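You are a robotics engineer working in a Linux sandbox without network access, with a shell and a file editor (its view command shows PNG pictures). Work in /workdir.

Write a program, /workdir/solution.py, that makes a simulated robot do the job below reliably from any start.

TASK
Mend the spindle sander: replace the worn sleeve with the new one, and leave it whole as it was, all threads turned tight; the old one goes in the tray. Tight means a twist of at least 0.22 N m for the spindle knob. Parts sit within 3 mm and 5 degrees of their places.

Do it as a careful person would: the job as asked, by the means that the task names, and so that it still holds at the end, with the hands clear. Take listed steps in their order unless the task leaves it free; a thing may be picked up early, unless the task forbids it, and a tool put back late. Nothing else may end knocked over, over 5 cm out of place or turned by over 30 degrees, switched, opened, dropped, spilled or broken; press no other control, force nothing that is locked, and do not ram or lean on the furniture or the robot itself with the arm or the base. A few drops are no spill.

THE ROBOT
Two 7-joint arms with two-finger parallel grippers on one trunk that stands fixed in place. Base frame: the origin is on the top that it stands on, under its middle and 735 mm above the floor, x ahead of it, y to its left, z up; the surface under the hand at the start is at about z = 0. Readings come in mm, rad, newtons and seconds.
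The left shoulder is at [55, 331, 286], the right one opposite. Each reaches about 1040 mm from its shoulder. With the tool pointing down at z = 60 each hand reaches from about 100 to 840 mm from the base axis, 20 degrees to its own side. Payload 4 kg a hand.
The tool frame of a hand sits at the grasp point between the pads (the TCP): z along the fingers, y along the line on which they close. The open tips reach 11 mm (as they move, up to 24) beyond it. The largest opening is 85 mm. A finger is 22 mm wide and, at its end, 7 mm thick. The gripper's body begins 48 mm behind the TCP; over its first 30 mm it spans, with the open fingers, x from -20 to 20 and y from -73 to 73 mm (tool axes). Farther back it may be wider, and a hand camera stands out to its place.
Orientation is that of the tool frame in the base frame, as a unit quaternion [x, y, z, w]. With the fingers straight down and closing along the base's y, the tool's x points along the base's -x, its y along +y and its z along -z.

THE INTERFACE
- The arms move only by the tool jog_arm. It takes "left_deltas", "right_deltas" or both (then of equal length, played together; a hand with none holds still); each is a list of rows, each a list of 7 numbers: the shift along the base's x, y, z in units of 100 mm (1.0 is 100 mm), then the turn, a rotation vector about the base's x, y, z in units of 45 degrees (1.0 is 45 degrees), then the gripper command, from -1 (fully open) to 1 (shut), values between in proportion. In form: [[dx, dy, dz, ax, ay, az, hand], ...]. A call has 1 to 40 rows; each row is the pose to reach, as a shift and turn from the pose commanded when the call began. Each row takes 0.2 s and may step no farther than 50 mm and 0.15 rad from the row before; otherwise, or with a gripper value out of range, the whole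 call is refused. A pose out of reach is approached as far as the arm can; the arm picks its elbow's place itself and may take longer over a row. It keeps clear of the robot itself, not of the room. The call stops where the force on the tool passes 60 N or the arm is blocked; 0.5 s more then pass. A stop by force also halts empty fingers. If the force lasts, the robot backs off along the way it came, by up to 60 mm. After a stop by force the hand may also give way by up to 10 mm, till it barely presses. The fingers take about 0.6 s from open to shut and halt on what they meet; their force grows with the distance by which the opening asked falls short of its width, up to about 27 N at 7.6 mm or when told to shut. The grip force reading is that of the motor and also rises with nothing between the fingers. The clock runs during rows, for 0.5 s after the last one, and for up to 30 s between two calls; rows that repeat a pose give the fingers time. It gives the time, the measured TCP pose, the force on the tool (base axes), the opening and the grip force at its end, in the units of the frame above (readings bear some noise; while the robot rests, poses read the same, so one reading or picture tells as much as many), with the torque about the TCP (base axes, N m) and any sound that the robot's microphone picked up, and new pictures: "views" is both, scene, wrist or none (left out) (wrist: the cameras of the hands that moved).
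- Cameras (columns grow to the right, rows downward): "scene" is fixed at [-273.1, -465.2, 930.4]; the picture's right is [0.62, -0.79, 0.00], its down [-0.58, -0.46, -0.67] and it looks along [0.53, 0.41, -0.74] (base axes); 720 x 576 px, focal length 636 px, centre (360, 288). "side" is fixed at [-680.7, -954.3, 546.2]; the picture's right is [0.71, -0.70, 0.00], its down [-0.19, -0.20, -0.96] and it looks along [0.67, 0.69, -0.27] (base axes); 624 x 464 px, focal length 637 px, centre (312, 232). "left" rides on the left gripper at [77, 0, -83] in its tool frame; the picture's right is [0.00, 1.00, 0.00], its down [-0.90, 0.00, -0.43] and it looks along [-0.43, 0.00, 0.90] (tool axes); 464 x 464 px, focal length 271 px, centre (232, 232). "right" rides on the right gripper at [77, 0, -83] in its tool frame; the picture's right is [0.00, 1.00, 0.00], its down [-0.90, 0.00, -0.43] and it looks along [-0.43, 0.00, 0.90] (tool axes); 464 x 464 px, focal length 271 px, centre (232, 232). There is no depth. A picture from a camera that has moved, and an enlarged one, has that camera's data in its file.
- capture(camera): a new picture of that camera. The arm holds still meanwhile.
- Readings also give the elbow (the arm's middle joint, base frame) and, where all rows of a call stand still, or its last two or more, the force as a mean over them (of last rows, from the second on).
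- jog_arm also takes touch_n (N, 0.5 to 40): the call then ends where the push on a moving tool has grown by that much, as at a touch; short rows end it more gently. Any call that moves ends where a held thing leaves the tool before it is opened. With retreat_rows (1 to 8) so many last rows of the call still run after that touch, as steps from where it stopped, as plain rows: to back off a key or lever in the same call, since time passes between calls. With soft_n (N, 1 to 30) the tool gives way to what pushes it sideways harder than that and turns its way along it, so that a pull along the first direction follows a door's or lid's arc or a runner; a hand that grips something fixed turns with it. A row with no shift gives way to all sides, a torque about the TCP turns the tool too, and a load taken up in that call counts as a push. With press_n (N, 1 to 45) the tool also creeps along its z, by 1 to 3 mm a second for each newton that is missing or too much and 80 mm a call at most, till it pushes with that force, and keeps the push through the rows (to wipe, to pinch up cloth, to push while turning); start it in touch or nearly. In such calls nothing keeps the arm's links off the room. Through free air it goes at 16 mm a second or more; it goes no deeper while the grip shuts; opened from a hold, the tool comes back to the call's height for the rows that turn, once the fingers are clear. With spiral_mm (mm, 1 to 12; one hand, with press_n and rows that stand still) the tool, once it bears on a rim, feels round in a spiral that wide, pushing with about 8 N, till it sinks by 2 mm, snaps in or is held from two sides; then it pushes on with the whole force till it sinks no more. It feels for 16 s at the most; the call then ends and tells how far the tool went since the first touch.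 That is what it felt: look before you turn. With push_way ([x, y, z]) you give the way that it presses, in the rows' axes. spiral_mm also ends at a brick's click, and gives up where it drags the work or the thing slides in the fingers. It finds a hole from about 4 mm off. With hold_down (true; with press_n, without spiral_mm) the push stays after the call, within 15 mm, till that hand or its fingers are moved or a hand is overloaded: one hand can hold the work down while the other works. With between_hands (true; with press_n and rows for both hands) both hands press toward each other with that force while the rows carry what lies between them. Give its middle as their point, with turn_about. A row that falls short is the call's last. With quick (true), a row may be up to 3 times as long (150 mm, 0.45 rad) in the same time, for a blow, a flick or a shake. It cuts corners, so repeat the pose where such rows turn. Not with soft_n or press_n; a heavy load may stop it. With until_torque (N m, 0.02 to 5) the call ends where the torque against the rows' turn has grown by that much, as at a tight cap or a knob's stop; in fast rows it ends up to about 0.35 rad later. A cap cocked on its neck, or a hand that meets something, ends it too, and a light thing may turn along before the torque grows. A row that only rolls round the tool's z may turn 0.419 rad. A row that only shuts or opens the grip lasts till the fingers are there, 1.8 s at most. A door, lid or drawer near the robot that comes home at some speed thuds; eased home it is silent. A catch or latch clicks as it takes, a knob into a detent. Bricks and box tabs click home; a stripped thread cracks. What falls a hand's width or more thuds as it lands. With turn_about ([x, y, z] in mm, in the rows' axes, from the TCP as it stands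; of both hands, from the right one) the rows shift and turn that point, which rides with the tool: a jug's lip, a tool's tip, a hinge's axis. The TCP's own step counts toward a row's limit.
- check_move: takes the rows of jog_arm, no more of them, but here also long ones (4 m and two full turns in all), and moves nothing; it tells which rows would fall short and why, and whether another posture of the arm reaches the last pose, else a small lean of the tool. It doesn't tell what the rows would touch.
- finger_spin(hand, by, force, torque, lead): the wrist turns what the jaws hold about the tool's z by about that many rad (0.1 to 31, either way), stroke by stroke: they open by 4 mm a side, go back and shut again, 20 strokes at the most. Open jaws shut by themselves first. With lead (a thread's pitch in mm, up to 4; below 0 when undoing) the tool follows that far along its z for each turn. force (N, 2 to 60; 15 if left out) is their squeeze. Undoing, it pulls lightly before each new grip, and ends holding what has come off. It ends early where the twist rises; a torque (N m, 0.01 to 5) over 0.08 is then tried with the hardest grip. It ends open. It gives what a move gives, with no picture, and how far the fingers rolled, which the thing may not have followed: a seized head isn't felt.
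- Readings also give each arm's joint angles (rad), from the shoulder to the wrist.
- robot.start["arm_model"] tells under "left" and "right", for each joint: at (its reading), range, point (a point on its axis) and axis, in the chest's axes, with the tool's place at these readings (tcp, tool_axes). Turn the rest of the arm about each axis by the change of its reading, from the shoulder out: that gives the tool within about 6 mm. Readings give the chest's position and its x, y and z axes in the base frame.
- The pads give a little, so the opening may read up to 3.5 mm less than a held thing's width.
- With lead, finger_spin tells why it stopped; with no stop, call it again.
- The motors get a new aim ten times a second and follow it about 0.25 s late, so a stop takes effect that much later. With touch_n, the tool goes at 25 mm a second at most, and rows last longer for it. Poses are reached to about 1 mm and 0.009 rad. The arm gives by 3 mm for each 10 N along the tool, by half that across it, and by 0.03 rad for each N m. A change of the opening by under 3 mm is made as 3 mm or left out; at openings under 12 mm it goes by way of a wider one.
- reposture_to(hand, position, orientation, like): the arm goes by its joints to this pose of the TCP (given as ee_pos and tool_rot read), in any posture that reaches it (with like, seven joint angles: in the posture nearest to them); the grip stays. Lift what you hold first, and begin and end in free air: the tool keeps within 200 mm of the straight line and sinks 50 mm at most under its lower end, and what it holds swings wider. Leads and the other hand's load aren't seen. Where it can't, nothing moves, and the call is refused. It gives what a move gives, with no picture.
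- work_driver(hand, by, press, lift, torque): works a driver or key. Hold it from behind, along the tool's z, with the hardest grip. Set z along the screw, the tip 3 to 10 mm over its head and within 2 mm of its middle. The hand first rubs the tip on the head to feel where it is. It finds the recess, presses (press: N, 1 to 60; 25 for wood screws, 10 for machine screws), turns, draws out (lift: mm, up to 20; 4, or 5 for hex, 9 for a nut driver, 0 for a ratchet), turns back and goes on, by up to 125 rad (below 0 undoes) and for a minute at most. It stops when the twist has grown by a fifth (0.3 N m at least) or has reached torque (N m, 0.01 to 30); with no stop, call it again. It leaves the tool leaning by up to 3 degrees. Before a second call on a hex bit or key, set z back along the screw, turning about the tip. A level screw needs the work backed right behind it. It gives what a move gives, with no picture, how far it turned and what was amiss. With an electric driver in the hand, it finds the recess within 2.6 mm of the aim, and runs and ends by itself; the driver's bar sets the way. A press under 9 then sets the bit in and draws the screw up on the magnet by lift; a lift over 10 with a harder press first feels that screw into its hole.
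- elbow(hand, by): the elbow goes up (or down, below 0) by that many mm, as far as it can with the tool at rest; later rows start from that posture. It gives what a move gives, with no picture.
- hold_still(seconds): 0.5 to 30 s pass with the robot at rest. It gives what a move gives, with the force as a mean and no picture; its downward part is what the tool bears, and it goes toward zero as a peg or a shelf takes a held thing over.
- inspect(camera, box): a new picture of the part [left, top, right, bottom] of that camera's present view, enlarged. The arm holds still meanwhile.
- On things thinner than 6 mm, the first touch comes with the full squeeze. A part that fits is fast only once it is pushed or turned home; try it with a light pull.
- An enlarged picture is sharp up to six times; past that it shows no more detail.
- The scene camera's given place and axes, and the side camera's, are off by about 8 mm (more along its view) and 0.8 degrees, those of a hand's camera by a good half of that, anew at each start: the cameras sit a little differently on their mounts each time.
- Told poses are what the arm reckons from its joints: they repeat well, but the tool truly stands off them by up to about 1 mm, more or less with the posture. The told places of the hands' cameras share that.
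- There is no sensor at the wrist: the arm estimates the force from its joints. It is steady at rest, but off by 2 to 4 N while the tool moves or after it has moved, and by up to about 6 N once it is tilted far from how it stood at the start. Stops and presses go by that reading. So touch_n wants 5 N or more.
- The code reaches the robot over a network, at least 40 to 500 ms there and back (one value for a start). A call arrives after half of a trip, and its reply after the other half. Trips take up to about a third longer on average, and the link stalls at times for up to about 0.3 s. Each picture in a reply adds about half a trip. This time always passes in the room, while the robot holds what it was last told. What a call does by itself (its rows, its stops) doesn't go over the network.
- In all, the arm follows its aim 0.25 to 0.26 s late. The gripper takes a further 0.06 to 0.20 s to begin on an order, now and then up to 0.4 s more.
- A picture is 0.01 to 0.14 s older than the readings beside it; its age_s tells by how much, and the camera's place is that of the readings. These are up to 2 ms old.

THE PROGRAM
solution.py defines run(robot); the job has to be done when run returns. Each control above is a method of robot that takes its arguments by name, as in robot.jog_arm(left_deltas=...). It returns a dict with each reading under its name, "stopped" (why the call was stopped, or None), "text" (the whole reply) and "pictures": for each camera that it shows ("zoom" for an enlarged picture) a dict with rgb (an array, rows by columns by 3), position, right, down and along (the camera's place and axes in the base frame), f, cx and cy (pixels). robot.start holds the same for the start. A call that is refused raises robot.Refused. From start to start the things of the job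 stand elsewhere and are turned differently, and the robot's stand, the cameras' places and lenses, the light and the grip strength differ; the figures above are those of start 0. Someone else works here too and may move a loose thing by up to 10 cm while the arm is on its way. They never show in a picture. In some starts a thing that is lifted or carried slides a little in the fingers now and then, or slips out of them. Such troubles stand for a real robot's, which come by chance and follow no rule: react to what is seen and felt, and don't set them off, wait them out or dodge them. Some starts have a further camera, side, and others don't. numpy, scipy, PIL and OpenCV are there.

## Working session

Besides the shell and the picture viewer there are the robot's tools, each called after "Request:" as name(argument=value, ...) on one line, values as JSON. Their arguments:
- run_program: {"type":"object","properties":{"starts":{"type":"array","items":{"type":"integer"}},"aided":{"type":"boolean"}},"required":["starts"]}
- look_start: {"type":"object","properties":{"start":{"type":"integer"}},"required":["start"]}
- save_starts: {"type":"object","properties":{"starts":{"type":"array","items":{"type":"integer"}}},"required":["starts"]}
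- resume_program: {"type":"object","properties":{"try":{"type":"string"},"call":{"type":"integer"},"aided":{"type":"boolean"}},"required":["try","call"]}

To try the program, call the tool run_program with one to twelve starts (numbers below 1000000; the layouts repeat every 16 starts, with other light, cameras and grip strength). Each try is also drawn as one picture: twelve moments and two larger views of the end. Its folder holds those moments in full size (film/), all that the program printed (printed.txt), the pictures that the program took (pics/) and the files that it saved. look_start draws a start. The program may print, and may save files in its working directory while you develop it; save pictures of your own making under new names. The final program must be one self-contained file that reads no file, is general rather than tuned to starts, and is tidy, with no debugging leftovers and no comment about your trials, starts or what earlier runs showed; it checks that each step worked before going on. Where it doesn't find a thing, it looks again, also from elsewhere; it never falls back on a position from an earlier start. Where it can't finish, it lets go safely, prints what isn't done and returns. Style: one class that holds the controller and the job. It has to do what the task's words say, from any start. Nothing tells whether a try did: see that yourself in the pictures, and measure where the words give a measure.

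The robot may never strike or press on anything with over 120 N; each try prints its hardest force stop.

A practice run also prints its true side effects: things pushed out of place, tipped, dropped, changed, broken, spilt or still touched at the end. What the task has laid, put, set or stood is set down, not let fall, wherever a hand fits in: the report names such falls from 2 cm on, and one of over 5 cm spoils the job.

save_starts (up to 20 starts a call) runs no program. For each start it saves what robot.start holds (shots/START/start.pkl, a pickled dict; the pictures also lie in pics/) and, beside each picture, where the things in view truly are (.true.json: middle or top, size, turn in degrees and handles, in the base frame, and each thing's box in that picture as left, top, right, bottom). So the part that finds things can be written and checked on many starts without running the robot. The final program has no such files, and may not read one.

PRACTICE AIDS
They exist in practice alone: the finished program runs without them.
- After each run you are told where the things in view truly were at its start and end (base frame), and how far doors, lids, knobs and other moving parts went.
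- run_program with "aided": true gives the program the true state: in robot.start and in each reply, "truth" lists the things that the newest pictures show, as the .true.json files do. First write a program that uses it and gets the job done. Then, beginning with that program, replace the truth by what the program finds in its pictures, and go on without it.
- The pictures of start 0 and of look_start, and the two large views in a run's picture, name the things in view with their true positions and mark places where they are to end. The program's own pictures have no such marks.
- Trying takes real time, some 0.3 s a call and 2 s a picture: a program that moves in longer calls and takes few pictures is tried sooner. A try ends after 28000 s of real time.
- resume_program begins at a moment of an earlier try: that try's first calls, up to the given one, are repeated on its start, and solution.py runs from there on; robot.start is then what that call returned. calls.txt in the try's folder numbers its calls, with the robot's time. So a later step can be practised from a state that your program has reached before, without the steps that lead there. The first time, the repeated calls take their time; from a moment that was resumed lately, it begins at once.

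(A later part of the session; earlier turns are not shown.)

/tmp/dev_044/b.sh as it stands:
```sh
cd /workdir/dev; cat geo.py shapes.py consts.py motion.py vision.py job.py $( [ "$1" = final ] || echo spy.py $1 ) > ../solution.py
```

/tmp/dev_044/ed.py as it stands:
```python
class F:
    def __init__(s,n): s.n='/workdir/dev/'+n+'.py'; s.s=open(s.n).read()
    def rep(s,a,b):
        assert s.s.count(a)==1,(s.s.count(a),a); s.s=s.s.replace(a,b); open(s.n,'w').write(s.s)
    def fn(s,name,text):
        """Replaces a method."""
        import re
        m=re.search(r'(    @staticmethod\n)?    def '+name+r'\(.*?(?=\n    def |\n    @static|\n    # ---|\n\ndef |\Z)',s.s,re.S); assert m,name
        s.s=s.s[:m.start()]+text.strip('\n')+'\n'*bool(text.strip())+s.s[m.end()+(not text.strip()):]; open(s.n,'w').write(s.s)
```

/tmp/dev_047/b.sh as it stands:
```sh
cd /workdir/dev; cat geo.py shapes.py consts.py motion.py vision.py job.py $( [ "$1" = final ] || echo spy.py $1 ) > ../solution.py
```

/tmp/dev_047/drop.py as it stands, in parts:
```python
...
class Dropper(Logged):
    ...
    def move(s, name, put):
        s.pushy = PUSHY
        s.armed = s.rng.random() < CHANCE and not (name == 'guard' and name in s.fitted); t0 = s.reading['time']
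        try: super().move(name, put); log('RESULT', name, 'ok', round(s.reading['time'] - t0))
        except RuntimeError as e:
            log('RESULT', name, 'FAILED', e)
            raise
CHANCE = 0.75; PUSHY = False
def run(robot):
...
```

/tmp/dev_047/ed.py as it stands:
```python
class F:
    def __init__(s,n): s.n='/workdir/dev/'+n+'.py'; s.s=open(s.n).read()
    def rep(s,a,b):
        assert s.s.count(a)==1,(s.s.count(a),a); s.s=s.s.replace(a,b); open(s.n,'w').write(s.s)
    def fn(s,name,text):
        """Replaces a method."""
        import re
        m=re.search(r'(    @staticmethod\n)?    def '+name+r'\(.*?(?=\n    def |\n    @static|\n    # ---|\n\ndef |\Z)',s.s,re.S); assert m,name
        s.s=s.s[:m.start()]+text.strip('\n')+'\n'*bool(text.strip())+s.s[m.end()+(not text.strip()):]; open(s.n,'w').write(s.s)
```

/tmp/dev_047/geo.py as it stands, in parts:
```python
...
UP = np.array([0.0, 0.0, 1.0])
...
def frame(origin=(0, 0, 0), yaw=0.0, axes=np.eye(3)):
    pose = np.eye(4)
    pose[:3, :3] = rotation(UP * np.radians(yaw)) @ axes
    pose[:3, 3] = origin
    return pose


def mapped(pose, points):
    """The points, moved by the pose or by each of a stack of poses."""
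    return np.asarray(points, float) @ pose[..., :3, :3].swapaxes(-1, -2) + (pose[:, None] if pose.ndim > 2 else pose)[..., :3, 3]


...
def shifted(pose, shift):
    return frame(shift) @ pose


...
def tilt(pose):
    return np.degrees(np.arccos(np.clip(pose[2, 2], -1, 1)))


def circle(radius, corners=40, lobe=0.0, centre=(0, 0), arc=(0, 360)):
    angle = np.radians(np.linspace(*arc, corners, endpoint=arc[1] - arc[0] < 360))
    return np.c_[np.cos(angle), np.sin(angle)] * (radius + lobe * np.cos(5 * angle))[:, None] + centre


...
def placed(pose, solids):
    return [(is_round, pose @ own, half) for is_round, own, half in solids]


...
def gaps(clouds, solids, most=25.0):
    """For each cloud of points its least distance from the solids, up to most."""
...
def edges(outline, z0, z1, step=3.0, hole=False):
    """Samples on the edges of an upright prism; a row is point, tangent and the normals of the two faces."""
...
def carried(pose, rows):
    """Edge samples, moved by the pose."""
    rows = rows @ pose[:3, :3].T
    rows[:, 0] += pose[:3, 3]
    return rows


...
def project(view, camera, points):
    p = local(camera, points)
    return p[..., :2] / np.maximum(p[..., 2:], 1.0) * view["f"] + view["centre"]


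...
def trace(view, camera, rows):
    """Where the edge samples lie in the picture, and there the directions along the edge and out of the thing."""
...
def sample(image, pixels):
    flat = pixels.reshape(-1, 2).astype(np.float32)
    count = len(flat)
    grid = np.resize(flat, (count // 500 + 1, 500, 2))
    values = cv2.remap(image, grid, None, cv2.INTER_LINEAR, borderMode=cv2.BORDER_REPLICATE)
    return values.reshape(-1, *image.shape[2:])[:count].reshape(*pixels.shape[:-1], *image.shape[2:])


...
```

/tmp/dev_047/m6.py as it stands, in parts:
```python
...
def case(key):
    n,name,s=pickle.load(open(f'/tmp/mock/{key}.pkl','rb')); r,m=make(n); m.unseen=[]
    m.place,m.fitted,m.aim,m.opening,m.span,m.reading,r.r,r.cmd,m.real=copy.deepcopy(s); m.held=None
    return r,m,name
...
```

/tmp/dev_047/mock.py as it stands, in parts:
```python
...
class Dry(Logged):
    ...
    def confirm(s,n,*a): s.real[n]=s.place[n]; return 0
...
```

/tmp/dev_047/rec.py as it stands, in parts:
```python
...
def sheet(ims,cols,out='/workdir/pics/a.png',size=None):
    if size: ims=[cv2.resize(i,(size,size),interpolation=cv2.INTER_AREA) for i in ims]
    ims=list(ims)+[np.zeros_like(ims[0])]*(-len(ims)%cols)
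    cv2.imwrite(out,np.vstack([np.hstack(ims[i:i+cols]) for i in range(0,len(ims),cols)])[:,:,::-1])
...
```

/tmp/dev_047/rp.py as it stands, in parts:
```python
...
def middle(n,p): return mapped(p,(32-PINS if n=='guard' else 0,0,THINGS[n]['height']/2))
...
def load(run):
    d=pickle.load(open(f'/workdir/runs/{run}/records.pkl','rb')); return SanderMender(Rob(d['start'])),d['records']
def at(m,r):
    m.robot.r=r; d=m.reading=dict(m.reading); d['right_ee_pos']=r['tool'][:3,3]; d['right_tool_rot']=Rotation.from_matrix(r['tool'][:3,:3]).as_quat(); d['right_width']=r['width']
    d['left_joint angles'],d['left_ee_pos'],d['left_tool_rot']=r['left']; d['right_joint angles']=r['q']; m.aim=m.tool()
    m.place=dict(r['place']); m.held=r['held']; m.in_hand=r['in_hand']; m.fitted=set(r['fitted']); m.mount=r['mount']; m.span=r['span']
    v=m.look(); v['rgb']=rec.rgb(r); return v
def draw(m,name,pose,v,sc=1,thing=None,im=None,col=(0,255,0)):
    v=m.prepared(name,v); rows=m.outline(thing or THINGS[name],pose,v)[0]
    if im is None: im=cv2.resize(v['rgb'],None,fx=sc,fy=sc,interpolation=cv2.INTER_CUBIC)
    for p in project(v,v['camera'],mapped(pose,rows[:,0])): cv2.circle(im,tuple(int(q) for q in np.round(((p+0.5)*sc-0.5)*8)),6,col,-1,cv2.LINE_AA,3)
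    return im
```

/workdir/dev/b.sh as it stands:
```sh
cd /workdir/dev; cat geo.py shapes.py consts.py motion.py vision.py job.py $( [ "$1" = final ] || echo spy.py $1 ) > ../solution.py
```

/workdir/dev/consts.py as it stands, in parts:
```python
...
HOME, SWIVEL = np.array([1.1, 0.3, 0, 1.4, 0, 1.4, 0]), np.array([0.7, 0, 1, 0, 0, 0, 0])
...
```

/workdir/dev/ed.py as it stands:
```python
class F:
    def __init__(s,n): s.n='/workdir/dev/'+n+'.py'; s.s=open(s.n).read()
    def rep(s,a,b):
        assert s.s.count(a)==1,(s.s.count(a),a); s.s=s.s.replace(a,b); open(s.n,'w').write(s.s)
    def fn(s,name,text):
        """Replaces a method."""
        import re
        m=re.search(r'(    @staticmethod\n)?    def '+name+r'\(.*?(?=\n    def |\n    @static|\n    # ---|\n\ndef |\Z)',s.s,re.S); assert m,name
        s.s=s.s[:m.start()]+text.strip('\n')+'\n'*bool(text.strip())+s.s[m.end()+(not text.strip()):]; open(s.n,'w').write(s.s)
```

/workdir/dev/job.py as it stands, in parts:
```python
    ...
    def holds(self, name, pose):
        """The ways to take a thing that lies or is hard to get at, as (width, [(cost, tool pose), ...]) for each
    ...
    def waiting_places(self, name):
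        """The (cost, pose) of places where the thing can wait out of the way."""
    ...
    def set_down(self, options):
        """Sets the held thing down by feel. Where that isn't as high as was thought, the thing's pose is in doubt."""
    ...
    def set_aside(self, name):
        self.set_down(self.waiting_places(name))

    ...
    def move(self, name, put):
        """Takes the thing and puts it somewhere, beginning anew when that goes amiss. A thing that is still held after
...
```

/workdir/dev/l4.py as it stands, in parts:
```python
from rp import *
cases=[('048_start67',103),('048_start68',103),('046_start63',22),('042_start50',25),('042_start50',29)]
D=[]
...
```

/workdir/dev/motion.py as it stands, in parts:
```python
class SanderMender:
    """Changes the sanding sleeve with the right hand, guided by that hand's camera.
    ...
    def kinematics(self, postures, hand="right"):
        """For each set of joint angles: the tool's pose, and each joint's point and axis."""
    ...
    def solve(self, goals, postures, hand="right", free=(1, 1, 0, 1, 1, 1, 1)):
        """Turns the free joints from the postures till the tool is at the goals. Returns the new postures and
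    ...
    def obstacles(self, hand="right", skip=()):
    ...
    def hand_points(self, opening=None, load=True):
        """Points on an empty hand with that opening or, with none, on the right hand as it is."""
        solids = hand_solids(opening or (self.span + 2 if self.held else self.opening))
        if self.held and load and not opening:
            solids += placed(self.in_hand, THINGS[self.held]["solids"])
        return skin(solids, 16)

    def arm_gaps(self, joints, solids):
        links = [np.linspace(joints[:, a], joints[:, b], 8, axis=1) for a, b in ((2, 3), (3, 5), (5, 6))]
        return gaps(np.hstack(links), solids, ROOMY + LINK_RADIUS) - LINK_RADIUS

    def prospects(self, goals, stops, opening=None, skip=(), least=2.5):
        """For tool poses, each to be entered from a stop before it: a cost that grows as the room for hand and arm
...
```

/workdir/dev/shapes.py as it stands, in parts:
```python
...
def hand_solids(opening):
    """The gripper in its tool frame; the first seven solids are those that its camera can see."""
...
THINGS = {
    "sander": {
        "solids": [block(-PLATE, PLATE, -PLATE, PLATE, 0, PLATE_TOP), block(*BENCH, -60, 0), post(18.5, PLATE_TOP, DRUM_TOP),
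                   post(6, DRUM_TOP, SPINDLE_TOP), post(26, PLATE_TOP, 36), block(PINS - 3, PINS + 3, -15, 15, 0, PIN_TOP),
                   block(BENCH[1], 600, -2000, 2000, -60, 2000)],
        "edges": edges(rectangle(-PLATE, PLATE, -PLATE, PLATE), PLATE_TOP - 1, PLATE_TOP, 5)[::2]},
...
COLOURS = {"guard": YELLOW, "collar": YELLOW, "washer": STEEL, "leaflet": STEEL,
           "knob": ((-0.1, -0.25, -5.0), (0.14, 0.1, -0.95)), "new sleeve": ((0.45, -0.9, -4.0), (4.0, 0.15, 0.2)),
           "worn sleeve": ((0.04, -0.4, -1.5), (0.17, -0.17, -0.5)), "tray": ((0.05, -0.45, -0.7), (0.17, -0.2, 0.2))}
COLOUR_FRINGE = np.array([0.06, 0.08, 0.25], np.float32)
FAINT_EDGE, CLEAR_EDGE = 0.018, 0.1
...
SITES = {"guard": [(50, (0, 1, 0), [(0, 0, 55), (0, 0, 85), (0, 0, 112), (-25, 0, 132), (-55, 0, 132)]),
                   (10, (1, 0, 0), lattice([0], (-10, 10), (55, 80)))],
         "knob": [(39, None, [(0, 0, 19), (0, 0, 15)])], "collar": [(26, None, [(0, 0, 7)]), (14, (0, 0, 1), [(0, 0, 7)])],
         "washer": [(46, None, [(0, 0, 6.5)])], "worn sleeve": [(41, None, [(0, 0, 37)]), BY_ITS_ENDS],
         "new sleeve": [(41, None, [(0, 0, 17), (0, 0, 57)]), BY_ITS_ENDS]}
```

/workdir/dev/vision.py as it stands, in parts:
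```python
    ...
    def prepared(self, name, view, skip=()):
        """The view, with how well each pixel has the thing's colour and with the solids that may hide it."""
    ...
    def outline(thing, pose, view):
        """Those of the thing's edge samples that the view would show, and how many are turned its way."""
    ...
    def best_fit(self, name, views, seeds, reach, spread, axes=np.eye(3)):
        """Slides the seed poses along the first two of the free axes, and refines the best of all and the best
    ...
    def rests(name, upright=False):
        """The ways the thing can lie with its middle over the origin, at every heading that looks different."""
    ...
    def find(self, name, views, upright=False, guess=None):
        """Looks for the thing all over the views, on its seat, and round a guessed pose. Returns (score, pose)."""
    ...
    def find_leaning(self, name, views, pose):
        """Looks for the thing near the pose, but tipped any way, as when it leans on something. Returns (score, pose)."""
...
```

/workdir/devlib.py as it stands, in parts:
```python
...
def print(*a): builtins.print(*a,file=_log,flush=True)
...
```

```bash
cd /workdir/dev; export OMP_NUM_THREADS=1 OPENBLAS_NUM_THREADS=1; python3 - <<'E'
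from ed import F
F('vision').rep("default=(0.0, None))","default=(0.0, np.eye(4)))")
s=F('shapes')
s.rep('''        "edges": np.vstack([edges(circle(17.75, 60, lobe=2.9), 14.3, 25.7), edges(circle(11, 24), 0, 14)]),
''','''        "edges": np.vstack([edges(circle(17.75, 60, lobe=2.9), 14.3, 25.7), HUB[HUB[:, 0, 2] < 14],
                            edges(circle(7.3, 24), 0, 0, hole=True)[1::2], edges(circle(4.7, 24), 0, 0)[1::2]]),
''')
s.rep("SLEEVE = {","HUB = edges(circle(11, 24), 0, 14)\nSLEEVE = {")
l=F('l2')
l.rep("        if not t: continue\n","""        if not t: continue
        if max(np.hypot(*(R[k]['tool'][:2,3]-t['centre'][:2])) for k in (i,i+1))>100: continue
""")
l.rep("sc0,p=m.find(name,[g]); vs","sc0,p=0,frame(np.array(t['centre'])+(300,0,0)); vs")
E
(python3 l2.py $(cd ../runs; ls -d 048_* 043_*) > /tmp/a.txt 2>&1 & python3 l2.py $(cd ../runs; ls -d 046_* 045_* 042_* 2>/dev/null) > /tmp/b.txt 2>&1; wait); cat /tmp/a.txt /tmp/b.txt | grep -c "^ok"; cat /tmp/a.txt /tmp/b.txt | grep -v "^ok" | cut -c1-150
```

```text
Still running in the background as job /tmp/bash_jobs.1000/e5ac40e9848d (pid 12975).
```

```bash
cat /tmp/bash_jobs.1000/e5ac40e9848d/stdout /tmp/bash_jobs.1000/e5ac40e9848d/stderr; cat /tmp/a.txt /tmp/b.txt | awk '{print $NF}' | sort -n | tail -3
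```

```text
134
BAD 043_start56 18 knob 0 (array([-1., -0.,  2.]), 76, 90) 12
BAD 046_start62 70 worn sleeve 0 (array([ -6., -53.,  -9.]), 86, 64) 7
BAD 046_start64 58 worn sleeve 0 (array([ -3.,  36., -17.]), 90, 55) 4
32
34
35
```

```bash
cd /workdir/dev; export OMP_NUM_THREADS=1 OPENBLAS_NUM_THREADS=1; cat > l5.py <<'E'
from rp import *
name='worn sleeve'; ims=[]
for run,i in (('046_start62',70),('046_start64',58),('048_start71',43),('048_start67',50),('043_start58',50)):
    m,R=load(run); vs=[at(m,R[k]) for k in (i,i+1)]; t=R[i+1]['truth'][name]; pv=[m.prepared(name,v) for v in vs]
    out=[]
    for spot in ((-30,-33),(30,-33),(-30,33),(30,33),(-48,15),(-48,-15),(48,15),(48,-15)):
        seeds=[m.place['tray']@frame((*spot,6))@r for r in m.rests(name)]
        sc,p=m.best_fit(name,pv,seeds,12,(9,9,0,0,0,9)); s2,p2=m.find_leaning(name,vs,p)
        out.append((round(float(sc),2),round(float(s2),2),int(np.linalg.norm(middle(name,p2)-t['centre']))))
    print(run,out)
    sc,p=m.find(name,vs); p=m.find_leaning(name,vs,p)[1]
    if len(ims)<4: ims+=[draw(m,name,p,v) for v in vs]
rec.sheet(ims,4,size=340)
E
python3 l5.py
```

```text
046_start62 [(0.26, 0.33, 67), (0.47, 0.55, 54), (0.27, 0.32, 72), (0.32, 0.4, 16), (0.33, 0.32, 89), (0.25, 0.34, 78), (0.31, 0.37, 12), (0.42, 0.6, 55)]
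046_start64 [(0.48, 0.46, 32), (0.42, 0.52, 73), (0.38, 0.41, 9), (0.31, 0.37, 57), (0.46, 0.68, 1), (0.47, 0.56, 35), (0.28, 0.52, 70), (0.34, 0.49, 84)]
048_start71 [(0.44, 0.51, 28), (0.37, 0.52, 36), (0.42, 0.46, 49), (0.47, 0.56, 66), (0.38, 0.49, 58), (0.37, 0.44, 29), (0.51, 0.54, 78), (0.33, 0.51, 36)]
048_start67 [(0.52, 0.52, 29), (0.48, 0.52, 42), (0.35, 0.37, 49), (0.42, 0.53, 63), (0.37, 0.48, 36), (0.49, 0.61, 36), (0.47, 0.5, 73), (0.48, 0.58, 46)]
043_start58 [(0.46, 0.51, 60), (0.42, 0.43, 43), (0.41, 0.47, 49), (0.37, 0.43, 36), (0.41, 0.5, 54), (0.54, 0.54, 60), (0.34, 0.37, 42), (0.44, 0.47, 37)]
```

View /workdir/pics/a.png

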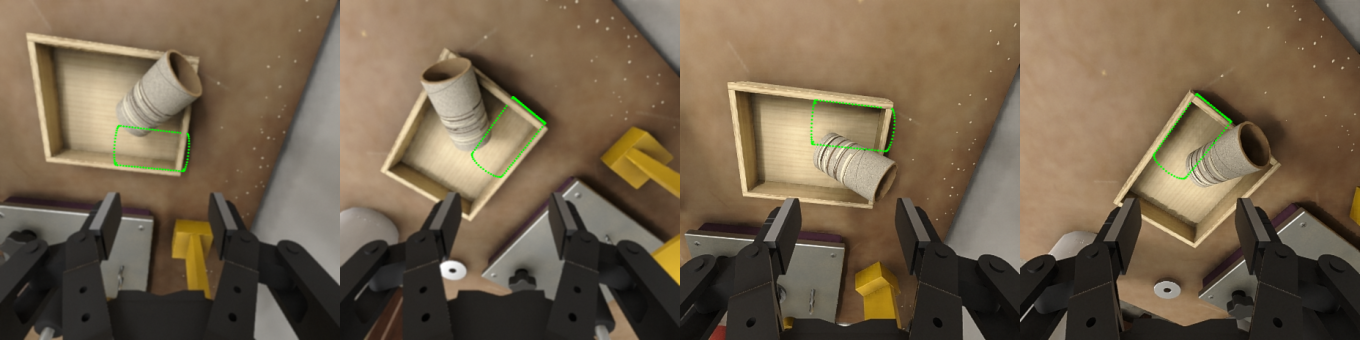

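```bash
cd /workdir/dev; export OMP_NUM_THREADS=1 OPENBLAS_NUM_THREADS=1; python3 - <<'E'
from ed import F
v=F('vision')
v.fn('prepared','''
    def prepared(self, name, view, skip=()):
        """The view, with how well each pixel has the thing's colour, the solids that may hide it, and the pixels
        that are off the tray's edges, which would pass for those of a worn sleeve."""
        solids, camera = hand_solids(view["opening"] - 1)[:7], view["tool"] @ self.mount
        if self.held not in (None, name):
            solids += placed(self.in_hand, THINGS[self.held]["solids"])
        low, high = np.array(COLOURS[name], np.float32)
        likeness = 1 - (np.maximum(low - view["colour"], view["colour"] - high) / COLOUR_FRINGE).max(-1).clip(0, 1)
        unexplained = np.ones_like(likeness)
        if name in SITES and "tray" in self.place:
            rows = carried(self.place["tray"], THINGS["tray"]["edges"])
            cv2.polylines(unexplained, np.int32(project(view, camera, rows[:, :1] + rows[:, 1:2] * [[-3], [3]]).round()), False, 0, 4)
        return {**view, "likeness": likeness, "unexplained": unexplained, "camera": camera,
                "screens": placed(view["tool"], solids) + self.obstacles(skip=[name, *skip])}
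''')
v.fn('slide','''
    def slide(self, thing, pose, views, shifts, step):
        """The (score, pose) at the one of the shifts where the thing's outline lies best on edges of its colour."""
        scores, counts = np.zeros((2, len(shifts)))
        for view in views:
            rows, facing = self.outline(thing, pose, view)
            counts += 0.25 * facing
            if len(rows):
                rows = carried(pose, rows)
                span = max(2.0, 0.7 * step * view["f"] / np.linalg.norm(pose[:3, 3] - view["camera"][:3, 3]))
                across = trace(view, view["camera"], rows)[2] * span
                pixels = project(view, view["camera"], rows[:, 0] + shifts[:, None])
                contrast = np.linalg.norm(sample(view["image"], pixels + across) - sample(view["image"], pixels - across), axis=-1)
                colour = sample(view["likeness"], pixels - 1.3 * across) - 0.5 * sample(view["likeness"], pixels + 1.3 * across)
                weight = sample(view["unexplained"], pixels)
                scores += (weight * np.minimum(contrast / CLEAR_EDGE, 1) * (0.5 + 0.5 * colour.clip(0, 1))).sum(1)
                counts += 0.75 * weight.sum(1)
        return (scores / counts).max(), shifted(pose, shifts[np.argmax(scores / counts)])
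''')
l=F('l5'); l.rep("p=m.find_leaning(name,vs,p)[1]","s2,p2=m.find_leaning(name,vs,p); print('   ',round(sc,2),(middle(name,p)-t['centre']).round(),round(s2,2),(middle(name,p2)-t['centre']).round(),round(tilt(p2)),t['tilt']); p=p2")
E
python3 l5.py
```

```text
046_start62 [(0.2, 0.27, 67), (0.29, 0.33, 47), (0.23, 0.27, 52), (0.35, 0.53, 0), (0.26, 0.25, 90), (0.15, 0.23, 68), (0.31, 0.51, 0), (0.27, 0.29, 52)]
    0.27 [ -7. -55. -14.] 0.32 [ -1. -52.  -6.] 97 64
046_start64 [(0.38, 0.44, 33), (0.32, 0.4, 61), (0.37, 0.4, 9), (0.32, 0.39, 56), (0.46, 0.64, 1), (0.37, 0.4, 33), (0.25, 0.42, 76), (0.38, 0.45, 76)]
    0.35 [ -0.  14. -17.] 0.4 [  4.  12. -11.] 99 55
048_start71 [(0.43, 0.44, 26), (0.36, 0.37, 25), (0.42, 0.48, 49), (0.34, 0.42, 60), (0.38, 0.41, 45), (0.31, 0.36, 22), (0.41, 0.45, 55), (0.29, 0.33, 34)]
    0.6 [1. 0. 0.] 0.62 [1. 1. 1.] 0 0
048_start67 [(0.44, 0.51, 21), (0.3, 0.4, 13), (0.28, 0.47, 44), (0.36, 0.37, 58), (0.36, 0.44, 42), (0.47, 0.48, 39), (0.41, 0.44, 55), (0.39, 0.46, 55)]
    0.58 [ 0. -1.  0.] 0.57 [ 0. -1.  0.] 0 0
043_start58 [(0.33, 0.41, 41), (0.31, 0.38, 36), (0.32, 0.39, 16), (0.31, 0.39, 25), (0.32, 0.5, 42), (0.38, 0.41, 42), (0.36, 0.37, 43), (0.45, 0.5, 35)]
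    0.59 [-0. -0.  0.] 0.61 [-0.  0.  1.] 0 0
```

```bash
cd /workdir/dev; export OMP_NUM_THREADS=1 OPENBLAS_NUM_THREADS=1; python3 - <<'E'
from ed import F
s=F('shapes')
s.rep('''"worn sleeve": [(0, 0), (0, 90)], "new''','''"worn sleeve": [(0, 0), (0, 60), (0, 90)], "new''')
v=F('vision')
v.rep('''360 if thing["period"] else 180''','''180 if tip == 90 and not thing["period"] else 360''')
E
python3 l5.py | grep "^  "; cat > l6.py <<'E'
"""Replays the confirm looks of runs: scores before/after."""
from rp import *
out=collections.defaultdict(list)
for run in sys.argv[1:]:
    m,R=load(run)
    for i,r in enumerate(R):
        if r['tag'].startswith('confirm'):
            name=r['tag'][8:]; at(m,r); bf=m.best_fit; sc=[]
            def f(*a,**k): x=SanderMender.best_fit(m,*a,**k); sc.append(x[0]); return x
            m.best_fit=f; off=m.confirm(name); del m.best_fit; out[name].append(round(float(sc[0]),2))
for k,a in out.items(): print(k,len(a),sorted(a)[:9],np.median(a))
E
python3 l6.py $(cd ../runs; ls -d 048_* 046_*); sh b.sh; python3 mock.py 1 7 2>&1 | cut -c1-80; (python3 m3.py f 31 2 | cut -c1-150)
```

```text
    0.29 [-128.   -9.   -4.] 0.43 [-123.   -3.    5.] 65 64
    0.39 [15. 10. -1.] 0.42 [15. 11. -1.] 64 55
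    0.6 [1. 0. 0.] 0.62 [1. 1. 1.] 0 0
    0.58 [ 0. -1.  0.] 0.57 [ 0. -1.  0.] 0 0
    0.59 [-0. -0.  0.] 0.61 [-0.  0.  1.] 0 0
guard 118 [0.56, 0.58, 0.58, 0.59, 0.63, 0.63, 0.64, 0.64, 0.65] 0.71
knob 116 [0.2, 0.3, 0.31, 0.37, 0.46, 0.48, 0.51, 0.54, 0.55] 0.72
collar 81 [0.0, 0.0, 0.0, 0.6, 0.61, 0.66, 0.67, 0.67, 0.67] 0.8
washer 91 [0.5, 0.56, 0.58, 0.6, 0.6, 0.6, 0.6, 0.62, 0.62] 0.77
worn sleeve 34 [0.45, 0.49, 0.53, 0.58, 0.59, 0.6, 0.61, 0.61, 0.62] 0.665
tray 6 [0.67, 0.69, 0.72, 0.72, 0.72, 0.72] 0.72
new sleeve 58 [0.15, 0.29, 0.42, 0.51, 0.53, 0.53, 0.55, 0.59, 0.59] 0.67
1 ok 6 581 s cpu 23 elb u -213.0 33.0 g0 25 short 0 top 163 L [ 65 347 706] {gu:
7 ok 6 551 s cpu 31 elb u -231.0 60.0 g0 25 short 0 top 171 L [ 65 347 706] {gu:
Still running in the background as job /tmp/bash_jobs.1000/1b764d063b1a (pid 13191).
```

```bash
cd /workdir/dev; export OMP_NUM_THREADS=1 OPENBLAS_NUM_THREADS=1; python3 - <<'E'
from ed import F
F('shapes').rep('''"worn sleeve": [(0, 0), (0, 60), (0, 90)], "new''','''"worn sleeve": [(0, 0), (0, 90)], "new''')
F('vision').rep('''180 if tip == 90 and not thing["period"] else 360''','''360 if thing["period"] else 180''')
l=F('l6'); l.rep("out[name].append(round(float(sc[0]),2))","out[name].append(round(float(sc[0]),2))\n            if sc[0]<0.5: print(run,i,name,round(sc[0],2),off,middle(name,r['place'][name]).round(),round(tilt(r['place'][name])),[r['truth'].get(name,{}).get(k) for k in ('centre','tilt')],r['fitted'])")
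E
python3 l6.py $(cd ../runs; ls -d 048_* 046_*) | grep start | cut -c1-170; cat /tmp/bash_jobs.1000/1b764d063b1a/stdout | tail -8
```

```text
046_start62 28 knob 0.48 inf [ 81. 173.  16.] 55 [[81.0, 173.0, 16.0], 54] {'collar', 'washer', 'worn sleeve'}
046_start62 72 new sleeve 0.29 inf [ 46. -97.  39.] 14 [[41.0, -91.0, 37.0], 0] set()
046_start62 83 new sleeve 0.42 inf [ 161. -143.   22.] 86 [[162.0, -142.0, 21.0], 90] set()
046_start63 24 knob 0.46 inf [ 99. 141.  44.] 20 [[92.0, 141.0, 45.0], 180] {'washer', 'collar', 'worn sleeve'}
046_start63 33 knob 0.3 inf [ 14. 168.  21.] 105 [[33.0, 165.0, 16.0], 56] {'washer', 'collar', 'worn sleeve'}
046_start63 147 knob 0.2 0.0 [149. 104.  45.] 0 [[149.0, 103.0, 45.0], 0] {'washer', 'collar', 'new sleeve'}
046_start64 84 washer 0.5 inf [165.  77.  48.] 33 [[165.0, 77.0, 49.0], 145] {'new sleeve'}
046_start64 113 knob 0.37 inf [ 20. 144.  24.] 117 [[10.0, 138.0, 13.0], 180] {'washer', 'collar', 'new sleeve'}
046_start64 122 knob 0.31 inf [ 40. 172.  23.] 107 [[56.0, 170.0, 16.0], 54] {'washer', 'collar', 'new sleeve'}
048_start66 52 collar 0.0 0.0 [154. 163.  39.] 0 [[153.0, 163.0, 39.0], 180] {'washer', 'worn sleeve'}
048_start66 53 collar 0.0 0.0 [154. 163.  39.] 0 [[153.0, 163.0, 39.0], 180] {'washer', 'worn sleeve'}
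048_start66 124 collar 0.0 0.0 [156. 160.  39.] 0 [[156.0, 160.0, 39.0], 180] {'washer', 'new sleeve'}
048_start67 53 worn sleeve 0.49 inf [262. 342.  43.] 0 [[262.0, 342.0, 43.0], 0] set()
048_start69 64 worn sleeve 0.45 inf [268. 259.  27.] 90 [None, None] set()
048_start69 68 new sleeve 0.15 inf [ 125. -157.   37.] 0 [None, None] set()
knob 116 [0.2, 0.3, 0.31, 0.37, 0.46, 0.48, 0.51, 0.54, 0.55] 0.72
collar 81 [0.0, 0.0, 0.0, 0.6, 0.61, 0.66, 0.67, 0.67, 0.67] 0.8
washer 91 [0.5, 0.56, 0.58, 0.6, 0.6, 0.6, 0.6, 0.62, 0.62] 0.77
worn sleeve 34 [0.45, 0.49, 0.53, 0.58, 0.59, 0.6, 0.61, 0.61, 0.62] 0.665
tray 6 [0.67, 0.69, 0.72, 0.72, 0.72, 0.72] 0.72
new sleeve 58 [0.15, 0.29, 0.42, 0.51, 0.53, 0.53, 0.55, 0.59, 0.59] 0.67
1 ok 6 581 s cpu 23 elb u -213.0 33.0 g0 25 short 0 top 163 L [ 65 347 706] {gu:
7 ok 6 551 s cpu 31 elb u -231.0 60.0 g0 25 short 0 top 171 L [ 65 347 706] {gu:
```

```bash
sleep 120; cat /tmp/bash_jobs.1000/1b764d063b1a/stdout | tail -n +14; cat /tmp/bash_jobs.1000/1b764d063b1a/stderr; ls /tmp/bash_jobs.1000/1b764d063b1a/; tail -3 /tmp/mock/log_f31.txt | cut -c1-150; grep -c "####" /tmp/mock/log_f31.txt
```

```text
7 ok 6 551 s cpu 31 elb u -231.0 60.0 g0 25 short 0 top 171 L [ 65 347 706] {gu:
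f31_6 14 collar tilt 90 at [ 147. -113.    0.] dir -51 the hand has no way to the collar [0] 85
f31_8 14 guard tilt 90 at [200.  33.   0.] dir 86 the hand has no way to the guard [0] 49
guard 3 of 4 rounds [0 2 1] cpu 21.0
knob 4 of 4 rounds [0 2 2] cpu 25.0
collar 3 of 4 rounds [0 2 1] cpu 37.0
worn sleeve 2 of 2 rounds [2] cpu 1.0
new sleeve 2 of 2 rounds [0 1 1] cpu 26.0
pid
rc
stderr
stdout
waiter
  443 jog14 t=1023 p=[359.5 104.3 118. ] y=-0 l=0 F=[0 0 0] w=69.0 el=[ 219 -111  608] q7=2.2  
  444 jog2 t=1024 p=[359.5 104.3 118. ] y=-0 l=0 F=[0 0 0] w=50 el=[ 219 -111  608] q7=2.2  
  445 jog3 t=1025 p=[359.5 104.3 143. ] y=-0 l=0 F=[0 0 0] w=50 el=[ 212 -120  617] q7=2.2  
16
```

```bash
cd /workdir/dev; export OMP_NUM_THREADS=1 OPENBLAS_NUM_THREADS=1; sh b.sh; cat m6.py; V=1 python3 m6.py f31_6 f31_8 2>&1 | cut -c1-200 | tail -30; python3 m7.py 048_start70 69 "new sleeve" w70 "(416,64,21)" 2>&1 | tail -3; cat m7.py
```

```text
"""Replays a failing mock case: m6.py KEY"""
from mock import *
import copy
def case(key):
    n,name,s=pickle.load(open(f'/tmp/mock/{key}.pkl','rb')); r,m=make(n); m.unseen=[]
    m.place,m.fitted,m.aim,m.opening,m.span,m.reading,r.r,r.cmd,m.real=copy.deepcopy(s); m.held=None
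    return r,m,name
def show(m,p): q=np.linalg.inv(m.place['sander'])@p; return f"{q[:3,3].round()} tilt {tilt(q):.0f} head {heading(q):.0f} z {q[:3,2].round(2)}"
if __name__=='__main__':
  for key in sys.argv[1:]:
    r,m,name=case(key); print('==',key,name,show(m,m.real[name]),{k[:2]:local(m.place['sander'],v[:3,3])[:2].round().tolist() for k,v in m.place.items() if k not in m.fitted})
    lg=m.let_go; co=m.close_on
    def let_go(t): print('  put',show(m,t),'lean',round(180-tilt(m.aim))); return lg(t)
    def close_on(n): print('  grip',m.span,local(m.place[n],m.aim[:3,3]).round(),'z',(m.aim[:3,2]@m.place[n][:3,:3]).round(2),'lean',round(180-tilt(m.aim))); return co(n)
    m.let_go=let_go; m.close_on=close_on; t0=time.time()
    try: m.move(name,lambda n: m.put_in_tray(n) if n=='worn sleeve' else None); print('  ok',round(time.time()-t0))
    except RuntimeError as e: print('  FAIL',e,round(time.time()-t0))
== f31_6 collar [ 142. -108.   13.] tilt 90 head -44 z [ 0.7 -0.7  0. ] {'sa': [0.0, 0.0], 'le': [134.0, -341.0], 'tr': [54.0, 235.0], 'gu': [165.0, 60.0], 'kn': [-60.0, 60.0], 'wo': [54.0, 235.0]}
  grip 50 [  0.  -0. 118.] z [-0. -0. -1.] lean 0
  put [165.  30.   0.] tilt 0 head -45 z [0. 0. 1.] lean 0
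  grip 50 [  0.   0. 118.] z [ 0. -0. -1.] lean 0
  put [165.  60.   0.] tilt 0 head -0 z [0. 0. 1.] lean 0
  grip 50 [  0.  -0. 118.] z [-0. -0. -1.] lean 0
  put [165.  30.   0.] tilt 0 head -45 z [0. 0. 1.] lean 0
  grip 50 [  0.   0. 118.] z [ 0. -0. -1.] lean 0
  put [165.  60.   0.] tilt 0 head -0 z [0. 0. 1.] lean 0
  grip 50 [  0.  -0. 118.] z [-0. -0. -1.] lean 0
  put [165.  30.   0.] tilt 0 head -45 z [0. 0. 1.] lean 0
  grip 50 [  0.   0. 118.] z [ 0. -0. -1.] lean 0
  put [165.  60.   0.] tilt 0 head -0 z [0. 0. 1.] lean 0
  grip 50 [  0.  -0. 118.] z [-0. -0. -1.] lean 0
  put [165.  30.   0.] tilt 0 head -45 z [0. 0. 1.] lean 0
  grip 50 [  0.   0. 118.] z [ 0. -0. -1.] lean 0
  put [165.  60.   0.] tilt 0 head -0 z [0. 0. 1.] lean 0
  FAIL the hand has no way to the collar 97
== f31_8 guard [204. -36.  26.] tilt 90 head 93 z [-0.1  1.   0. ] {'sa': [0.0, 0.0], 'le': [134.0, -341.0], 'tr': [54.0, 235.0], 'wo': [54.0, 235.0]}
  pushed [ 5. 35.  0.] lean 18
  pushed [ 5. 35.  0.] lean 18
  pushed [ 5. 35.  0.] lean 18
  pushed [-4. 35.  0.] lean 40
  pushed [-4. 35.  0.] lean 40
  pushed [-4. 35.  0.] lean 40
  pushed [ 5. 35.  0.] lean 18
  pushed [ 5. 35.  0.] lean 18
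  FAIL the hand has no way to the guard 54
"""Makes a mock case from a record of a real run: m7.py RUN INDEX NAME KEY"""
from m6 import *
run,i,name,key=sys.argv[1:5]; R=pickle.load(open(f'/workdir/runs/{run}/records.pkl','rb'))['records'][int(i)]
n=int(run.split('start')[1])%16; r,m=make(n); m.survey()
m.place=dict(R['place']); m.fitted=set(R['fitted']); m.real=dict(m.place); m.span=R['span']
if name not in m.place: m.real[name]=frame(eval(sys.argv[5]))
r.update('right',R['tool'],np.array(R['q'])); m.reading=r.r; m.aim=R['tool']; m.opening=R['width']
pickle.dump((n,name,copy.deepcopy((m.place,m.fitted,m.aim,m.opening,m.span,m.reading,r.r,r.cmd,m.real))),open(f'/tmp/mock/{key}.pkl','wb'))
```

```bash
cd /workdir/dev; export OMP_NUM_THREADS=1 OPENBLAS_NUM_THREADS=1; python3 - <<'E'
from ed import F
j=F('job')
j.rep('''                self.move("guard", self.set_aside)
''','''                self.move("guard", lambda _: self.set_aside("guard", [guard[:3, 3], pose[:3, 3]] * 2))
''')
j.rep('''    def waiting_places(self, name):
        """The (cost, pose) of places where the thing can wait out of the way."""''','''    def waiting_places(self, name, shunned):
        """The (cost, pose) of places where the thing can wait out of the way, and away from the shunned points."""''')
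j.rep('''if other not in {"sander", "leaflet", *self.fitted}]
''','''if other not in {"sander", "leaflet", *self.fitted}] + list(shunned)
''')
j.rep('''    def set_aside(self, name):
        self.set_down(self.waiting_places(name))''','''    def set_aside(self, name, shunned=()):
        self.set_down(self.waiting_places(name, shunned))''')
m=F('m7'); m.rep("m.real[name]=frame(eval(sys.argv[5]))","m.real[name]=eval(sys.argv[5])")
E
sh b.sh; python3 m7.py 048_start70 69 "new sleeve" w70 "frame((416,64,21.2),-96)@frame(axes=rotation((0,np.pi/2,0)))@frame((0,0,-37))"; V=1 python3 m6.py f31_6 w70 2>&1 | cut -c1-200 | tail -30
```

```text
== f31_6 collar [ 142. -108.   13.] tilt 90 head -44 z [ 0.7 -0.7  0. ] {'sa': [0.0, 0.0], 'le': [134.0, -341.0], 'tr': [54.0, 235.0], 'gu': [165.0, 60.0], 'kn': [-60.0, 60.0], 'wo': [54.0, 235.0]}
  grip 50 [  0.  -0. 118.] z [-0. -0. -1.] lean 0
  put [-165.   90.    0.] tilt 0 head -0 z [0. 0. 1.] lean 0
  FAIL the hand has no way to the collar 67
== w70 new sleeve [235.  -5.  21.] tilt 90 head -90 z [ 0. -1.  0.] {'sa': [0.0, 0.0], 'le': [134.0, -330.0], 'tr': [55.0, 235.0], 'gu': [166.0, 60.0], 'kn': [-61.0, -60.0], 'co': [-30.0, 76.0], 'wa':
  grip 50 [ -0.  -0. 118.] z [-0. -0. -1.] lean 0
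  put [ -30. -210.    0.] tilt 0 head -0 z [0. 0. 1.] lean 0
  FAIL the hand has no way to the new sleeve 44
```

```bash
cd /workdir/dev; export OMP_NUM_THREADS=1 OPENBLAS_NUM_THREADS=1; cat > m10.py <<'E'
from m6 import *
for key in sys.argv[1:]:
    r,m,name=case(key); m.place.pop('guard',None) if name!='guard' else 0; pose=m.real[name]; Sd=m.place['sander']
    for width,opts in m.holds(name,pose):
        print('width',width,len(opts))
        if not opts: continue
        G=np.array([o[1] for o in opts]); pts=m.hand_points(width+9.5,load=False); sol=m.obstacles(skip=[name])
        g=gaps(mapped(G,pts)+3*UP,sol); order=np.argsort(-g)[:5]
        for i in order:
            q,sl=m.solve(G[[i]],HOME[None]); gs=[round(float(gaps(mapped(G[[i]],pts)+3*UP,[s])[0])) for s in sol]
            print('  gap',g[i].round(1),'solid',np.argmin(gs),'z',(G[i,:3,2]@Sd[:3,:3]).round(2),'x',(G[i,:3,0]@Sd[:3,:3]).round(2),'slack',sl.round(2),'q5',q[0,5].round(2),'arm',m.arm_gaps(m.kinematics(q)[1],sol).round(),m.prospects(G[[i]],G[[i]]@frame(-60*UP),width+9.5,[name],0.5)[0])
E
python3 m10.py w70 f31_6
```

```text
width 41 148
  gap -24.0 solid 18 z [ 0.4  0.  -0.9] x [ 0. -1. -0.] slack [-0.2] q5 0.57 arm [25.] [inf]
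  gap -24.0 solid 18 z [ 0.4  0.  -0.9] x [-0.  1.  0.] slack [0.7] q5 0.57 arm [25.] [inf]
  gap -24.4 solid 18 z [ 0.4  0.  -0.9] x [-0.  1.  0.] slack [0.6] q5 0.5 arm [9.] [inf]
  gap -24.4 solid 18 z [ 0.4 -0.1 -0.9] x [-0.1 -1.   0.1] slack [-0.3] q5 0.83 arm [25.] [inf]
  gap -24.4 solid 18 z [ 0.4 -0.1 -0.9] x [ 0.1  1.  -0.1] slack [0.9] q5 0.83 arm [25.] [inf]
width 74 26
  gap 0.5 solid 21 z [ 0.7  0.  -0.7] x [0.7 0.  0.7] slack [0.1] q5 0.77 arm [25.] [inf]
  gap 0.4 solid 21 z [ 0.5  0.  -0.9] x [-0.9 -0.  -0.5] slack [0.6] q5 0.54 arm [25.] [inf]
  gap 0.4 solid 21 z [ 0.8  0.  -0.6] x [0.6 0.  0.8] slack [-0.] q5 0.93 arm [6.] [inf]
  gap 0.4 solid 21 z [ 0.6  0.  -0.8] x [-0.8 -0.  -0.6] slack [0.6] q5 0.63 arm [25.] [inf]
  gap -6.3 solid 12 z [ 0.7  0.  -0.7] x [-0.7 -0.  -0.7] slack [0.6] q5 0.77 arm [25.] [inf]
width 26 38
  gap -8.9 solid 30 z [ 0.6 -0.6 -0.6] x [ 0.4 -0.4  0.8] slack [-0.1] q5 1.14 arm [-32.] [inf]
  gap -9.3 solid 20 z [ 0.5 -0.5 -0.7] x [ 0.5 -0.5  0.7] slack [-0.] q5 0.99 arm [-8.] [inf]
  gap -14.2 solid 20 z [ 0.4 -0.4 -0.8] x [ 0.6 -0.6  0.6] slack [0.] q5 0.84 arm [22.] [inf]
  gap -14.2 solid 20 z [ 0.4 -0.4 -0.8] x [-0.6  0.6 -0.6] slack [0.4] q5 0.84 arm [22.] [inf]
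  gap -14.3 solid 30 z [ 0.5 -0.5 -0.7] x [-0.5  0.5 -0.7] slack [0.5] q5 0.99 arm [-8.] [inf]
width 14 26
  gap -16.0 solid 18 z [-0.4 -0.4 -0.8] x [-0.6 -0.6  0.6] slack [-0.3] q5 1.29 arm [-74.] [inf]
  gap -18.5 solid 21 z [-0.3 -0.3 -0.9] x [-0.6 -0.6  0.5] slack [-0.3] q5 1.07 arm [-43.] [inf]
  gap -25.2 solid 21 z [-0.2 -0.2 -0.9] x [ 0.7  0.7 -0.3] slack [0.6] q5 0.85 arm [-10.] [inf]
  gap -25.2 solid 21 z [-0.2 -0.2 -0.9] x [-0.7 -0.7  0.3] slack [-0.3] q5 0.85 arm [-9.] [inf]
  gap -32.3 solid 21 z [-0.1 -0.1 -1. ] x [-0.7 -0.7  0.2] slack [-0.3] q5 0.61 arm [-10.] [inf]
```

```bash
cd /workdir/dev; sed -i 's/s.armed = s.rng.random() < CHANCE and/s.armed = s.rng.random() < (1 if name in ("washer", "collar") else CHANCE) and/; s/CHANCE = 0.75/CHANCE = 0.45/' drop.py; sh b.sh drop.py
```

```text
(no output)
```

Request:
run_program(starts=[72,73,74,75,76,77], aided=true)

```text
start 72: the program ran to its end; ended at 1001 s after 258 calls; force stops 0; side effects: spindle knob on the floor; picture: runs/049_start72/film.png
truly, at the start (base frame, mm): new sleeve middle [77.0, -128.0, 37.0], turned -54.0 degrees; drum washer middle [186.0, 32.0, 116.0], turned -97.0 degrees; brass collar middle [186.0, 32.0, 127.0], turned -97.0 degrees; spindle guard middle [218.0, 29.0, 101.0], turned -97.0 degrees; spindle knob middle [186.0, 32.0, 147.0], turned -97.0 degrees; worn sleeve middle [186.0, 32.0, 73.0], turned -97.0 degrees; worn tray top [268.0, 259.0, 6.0], turned -97.0 degrees; leaflet middle [280.0, -323.0, 133.0], turned -96.0 degrees; tray middle [268.0, 259.0, 18.0], turned -97.0 degrees
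truly, at the end (base frame, mm): new sleeve middle [77.0, -128.0, 37.0], turned -54.0 degrees; drum washer middle [186.0, 32.0, 116.0], turned -97.0 degrees; brass collar middle [186.0, 32.0, 127.0], turned -97.0 degrees; spindle guard middle [-2.0, 115.0, 69.0], turned -97.0 degrees; spindle knob middle [-527.0, 1230.0, -719.0], turned -65.0 degrees; worn sleeve middle [186.0, 32.0, 73.0], turned -97.0 degrees; worn tray top [268.0, 259.0, 6.0], turned -97.0 degrees; tray middle [268.0, 259.0, 18.0], turned -97.0 degrees
Stopped, because the hand has no way to the knob. Not done: take the knob off; take the collar off; take the washer off; put the worn sleeve in the tray; put the new sleeve on; put the washer on; put the collar on; put the knob on; put the guard on.

start 73: the program ran to its end; ended at 843 s after 386 calls; force stops 0; side effects: none; picture: runs/049_start73/film.png
truly, at the start (base frame, mm): new sleeve middle [23.0, 97.0, 37.0], turned -144.0 degrees; drum washer middle [186.0, 132.0, 116.0], turned -96.0 degrees; brass collar middle [186.0, 132.0, 127.0], turned -96.0 degrees; spindle guard middle [218.0, 129.0, 101.0], turned -96.0 degrees; spindle knob middle [186.0, 132.0, 147.0], turned -96.0 degrees; worn sleeve middle [186.0, 132.0, 73.0], turned -96.0 degrees; worn tray top [268.0, 360.0, 6.0], turned -96.0 degrees; leaflet middle [269.0, -229.0, 133.0], turned -96.0 degrees; tray middle [268.0, 360.0, 18.0], turned -96.0 degrees
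truly, at the end (base frame, mm): new sleeve middle [186.0, 132.0, 73.0], turned -180.0 degrees; drum washer middle [186.0, 133.0, 116.0], turned -147.0 degrees; brass collar middle [186.0, 132.0, 127.0], turned 82.0 degrees; spindle guard middle [218.0, 129.0, 101.0], turned -96.0 degrees; spindle knob middle [186.0, 132.0, 147.0], turned 151.0 degrees; worn sleeve middle [268.0, 361.0, 43.0], turned -111.0 degrees; worn tray top [268.0, 360.0, 6.0], turned -97.0 degrees; tray middle [268.0, 360.0, 18.0], turned -97.0 degrees; leaflet middle [269.0, -229.0, 133.0], turned -96.0 degrees

start 74: the program ran to its end; ended at 1177 s after 532 calls; force stops 0; side effects: none; picture: runs/049_start74/film.png
truly, at the start (base frame, mm): new sleeve middle [85.0, -162.0, 37.0], turned -25.0 degrees; drum washer middle [186.0, 82.0, 116.0], turned -97.0 degrees; brass collar middle [186.0, 82.0, 127.0], turned -97.0 degrees; spindle guard middle [218.0, 79.0, 101.0], turned -97.0 degrees; spindle knob middle [186.0, 82.0, 147.0], turned -97.0 degrees; worn sleeve middle [186.0, 82.0, 73.0], turned -97.0 degrees; worn tray top [268.0, 309.0, 6.0], turned -97.0 degrees; leaflet middle [292.0, -272.0, 133.0], turned -97.0 degrees; tray middle [268.0, 309.0, 18.0], turned -97.0 degrees
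truly, at the end (base frame, mm): new sleeve middle [187.0, 82.0, 73.0], turned -112.0 degrees; drum washer middle [186.0, 83.0, 116.0], turned 165.0 degrees; brass collar middle [186.0, 82.0, 127.0], turned -10.0 degrees; spindle guard middle [219.0, 79.0, 101.0], turned -97.0 degrees; spindle knob middle [186.0, 82.0, 147.0], turned 45.0 degrees; worn sleeve middle [267.0, 309.0, 43.0], turned -97.0 degrees; worn tray top [268.0, 309.0, 6.0], turned -97.0 degrees; tray middle [268.0, 309.0, 18.0], turned -97.0 degrees; leaflet middle [292.0, -272.0, 133.0], turned -97.0 degrees

start 75: the program ran to its end; ended at 649 s after 253 calls; force stops 0; side effects: spindle washer on the floor; picture: runs/049_start75/film.png
truly, at the start (base frame, mm): new sleeve middle [122.0, -93.0, 37.0], turned -167.0 degrees; drum washer middle [186.0, 132.0, 116.0], turned -97.0 degrees; brass collar middle [186.0, 132.0, 127.0], turned -97.0 degrees; spindle guard middle [218.0, 129.0, 101.0], turned -97.0 degrees; spindle knob middle [186.0, 132.0, 147.0], turned -97.0 degrees; worn sleeve middle [186.0, 132.0, 73.0], turned -97.0 degrees; worn tray top [268.0, 359.0, 6.0], turned -97.0 degrees; leaflet middle [292.0, -222.0, 133.0], turned -97.0 degrees; tray middle [268.0, 359.0, 18.0], turned -97.0 degrees
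truly, at the end (base frame, mm): rubber drum middle [186.0, 132.0, 74.0], turned -97.0 degrees; new sleeve middle [122.0, -93.0, 37.0], turned -167.0 degrees; drum washer middle [-104.0, 172.0, -731.0], turned -158.0 degrees; brass collar middle [118.0, 186.0, 39.0], turned -52.0 degrees; spindle guard middle [326.0, 177.0, 69.0], turned -96.0 degrees; spindle knob middle [120.0, 79.0, 45.0], turned -7.0 degrees; worn sleeve middle [186.0, 132.0, 73.0], turned -97.0 degrees; worn tray top [268.0, 359.0, 6.0], turned -97.0 degrees
Stopped, because the washer is nowhere to be seen. Not done: take the washer off; put the worn sleeve in the tray; put the new sleeve on; put the washer on; put the collar on; put the knob on; put the guard on.

start 76: the program ran to its end; ended at 969 s after 449 calls; force stops 0; side effects: none; picture: runs/049_start76/film.png
truly, at the start (base frame, mm): new sleeve middle [125.0, -105.0, 37.0], turned -73.0 degrees; drum washer middle [186.0, 132.0, 116.0], turned -96.0 degrees; brass collar middle [186.0, 132.0, 127.0], turned -96.0 degrees; spindle guard middle [218.0, 129.0, 101.0], turned -96.0 degrees; spindle knob middle [186.0, 132.0, 147.0], turned -96.0 degrees; worn sleeve middle [186.0, 132.0, 73.0], turned -96.0 degrees; worn tray top [268.0, 360.0, 6.0], turned -96.0 degrees; leaflet middle [280.0, -219.0, 133.0], turned -93.0 degrees
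truly, at the end (base frame, mm): new sleeve middle [186.0, 132.0, 73.0], turned -100.0 degrees; drum washer middle [186.0, 132.0, 116.0], turned 11.0 degrees; brass collar middle [186.0, 132.0, 127.0], turned -76.0 degrees; spindle guard middle [218.0, 128.0, 101.0], turned -96.0 degrees; spindle knob middle [186.0, 132.0, 147.0], turned -70.0 degrees; worn sleeve middle [268.0, 361.0, 43.0], turned -112.0 degrees; worn tray top [268.0, 360.0, 6.0], turned -97.0 degrees; tray middle [268.0, 360.0, 18.0], turned -97.0 degrees; leaflet middle [280.0, -219.0, 133.0], turned -93.0 degrees

start 77: the program ran to its end; ended at 1769 s after 634 calls; force stops 0; side effects: none; picture: runs/049_start77/film.png
truly, at the start (base frame, mm): new sleeve middle [110.0, -177.0, 37.0], turned 98.0 degrees; drum washer middle [186.0, 32.0, 116.0], turned -97.0 degrees; brass collar middle [186.0, 32.0, 127.0], turned -97.0 degrees; spindle guard middle [218.0, 29.0, 101.0], turned -97.0 degrees; spindle knob middle [186.0, 32.0, 147.0], turned -97.0 degrees; worn sleeve middle [186.0, 32.0, 73.0], turned -97.0 degrees; worn tray top [268.0, 259.0, 6.0], turned -97.0 degrees; tray middle [268.0, 259.0, 18.0], turned -97.0 degrees; leaflet middle [281.0, -319.0, 133.0], turned -99.0 degrees
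truly, at the end (base frame, mm): new sleeve middle [187.0, 32.0, 73.0], turned 83.0 degrees; drum washer middle [186.0, 33.0, 116.0], turned -22.0 degrees; brass collar middle [186.0, 32.0, 127.0], turned -128.0 degrees; spindle guard middle [0.0, 144.0, 69.0], turned -97.0 degrees; spindle knob middle [410.0, -99.0, 13.0], turned 31.0 degrees; worn sleeve middle [311.0, 254.0, 43.0], turned -106.0 degrees; worn tray top [268.0, 259.0, 6.0], turned -97.0 degrees; leaflet middle [281.0, -319.0, 133.0], turned -99.0 degrees
Stopped, because the hand has no way to the knob. Not done: put the knob on; put the guard on.
```

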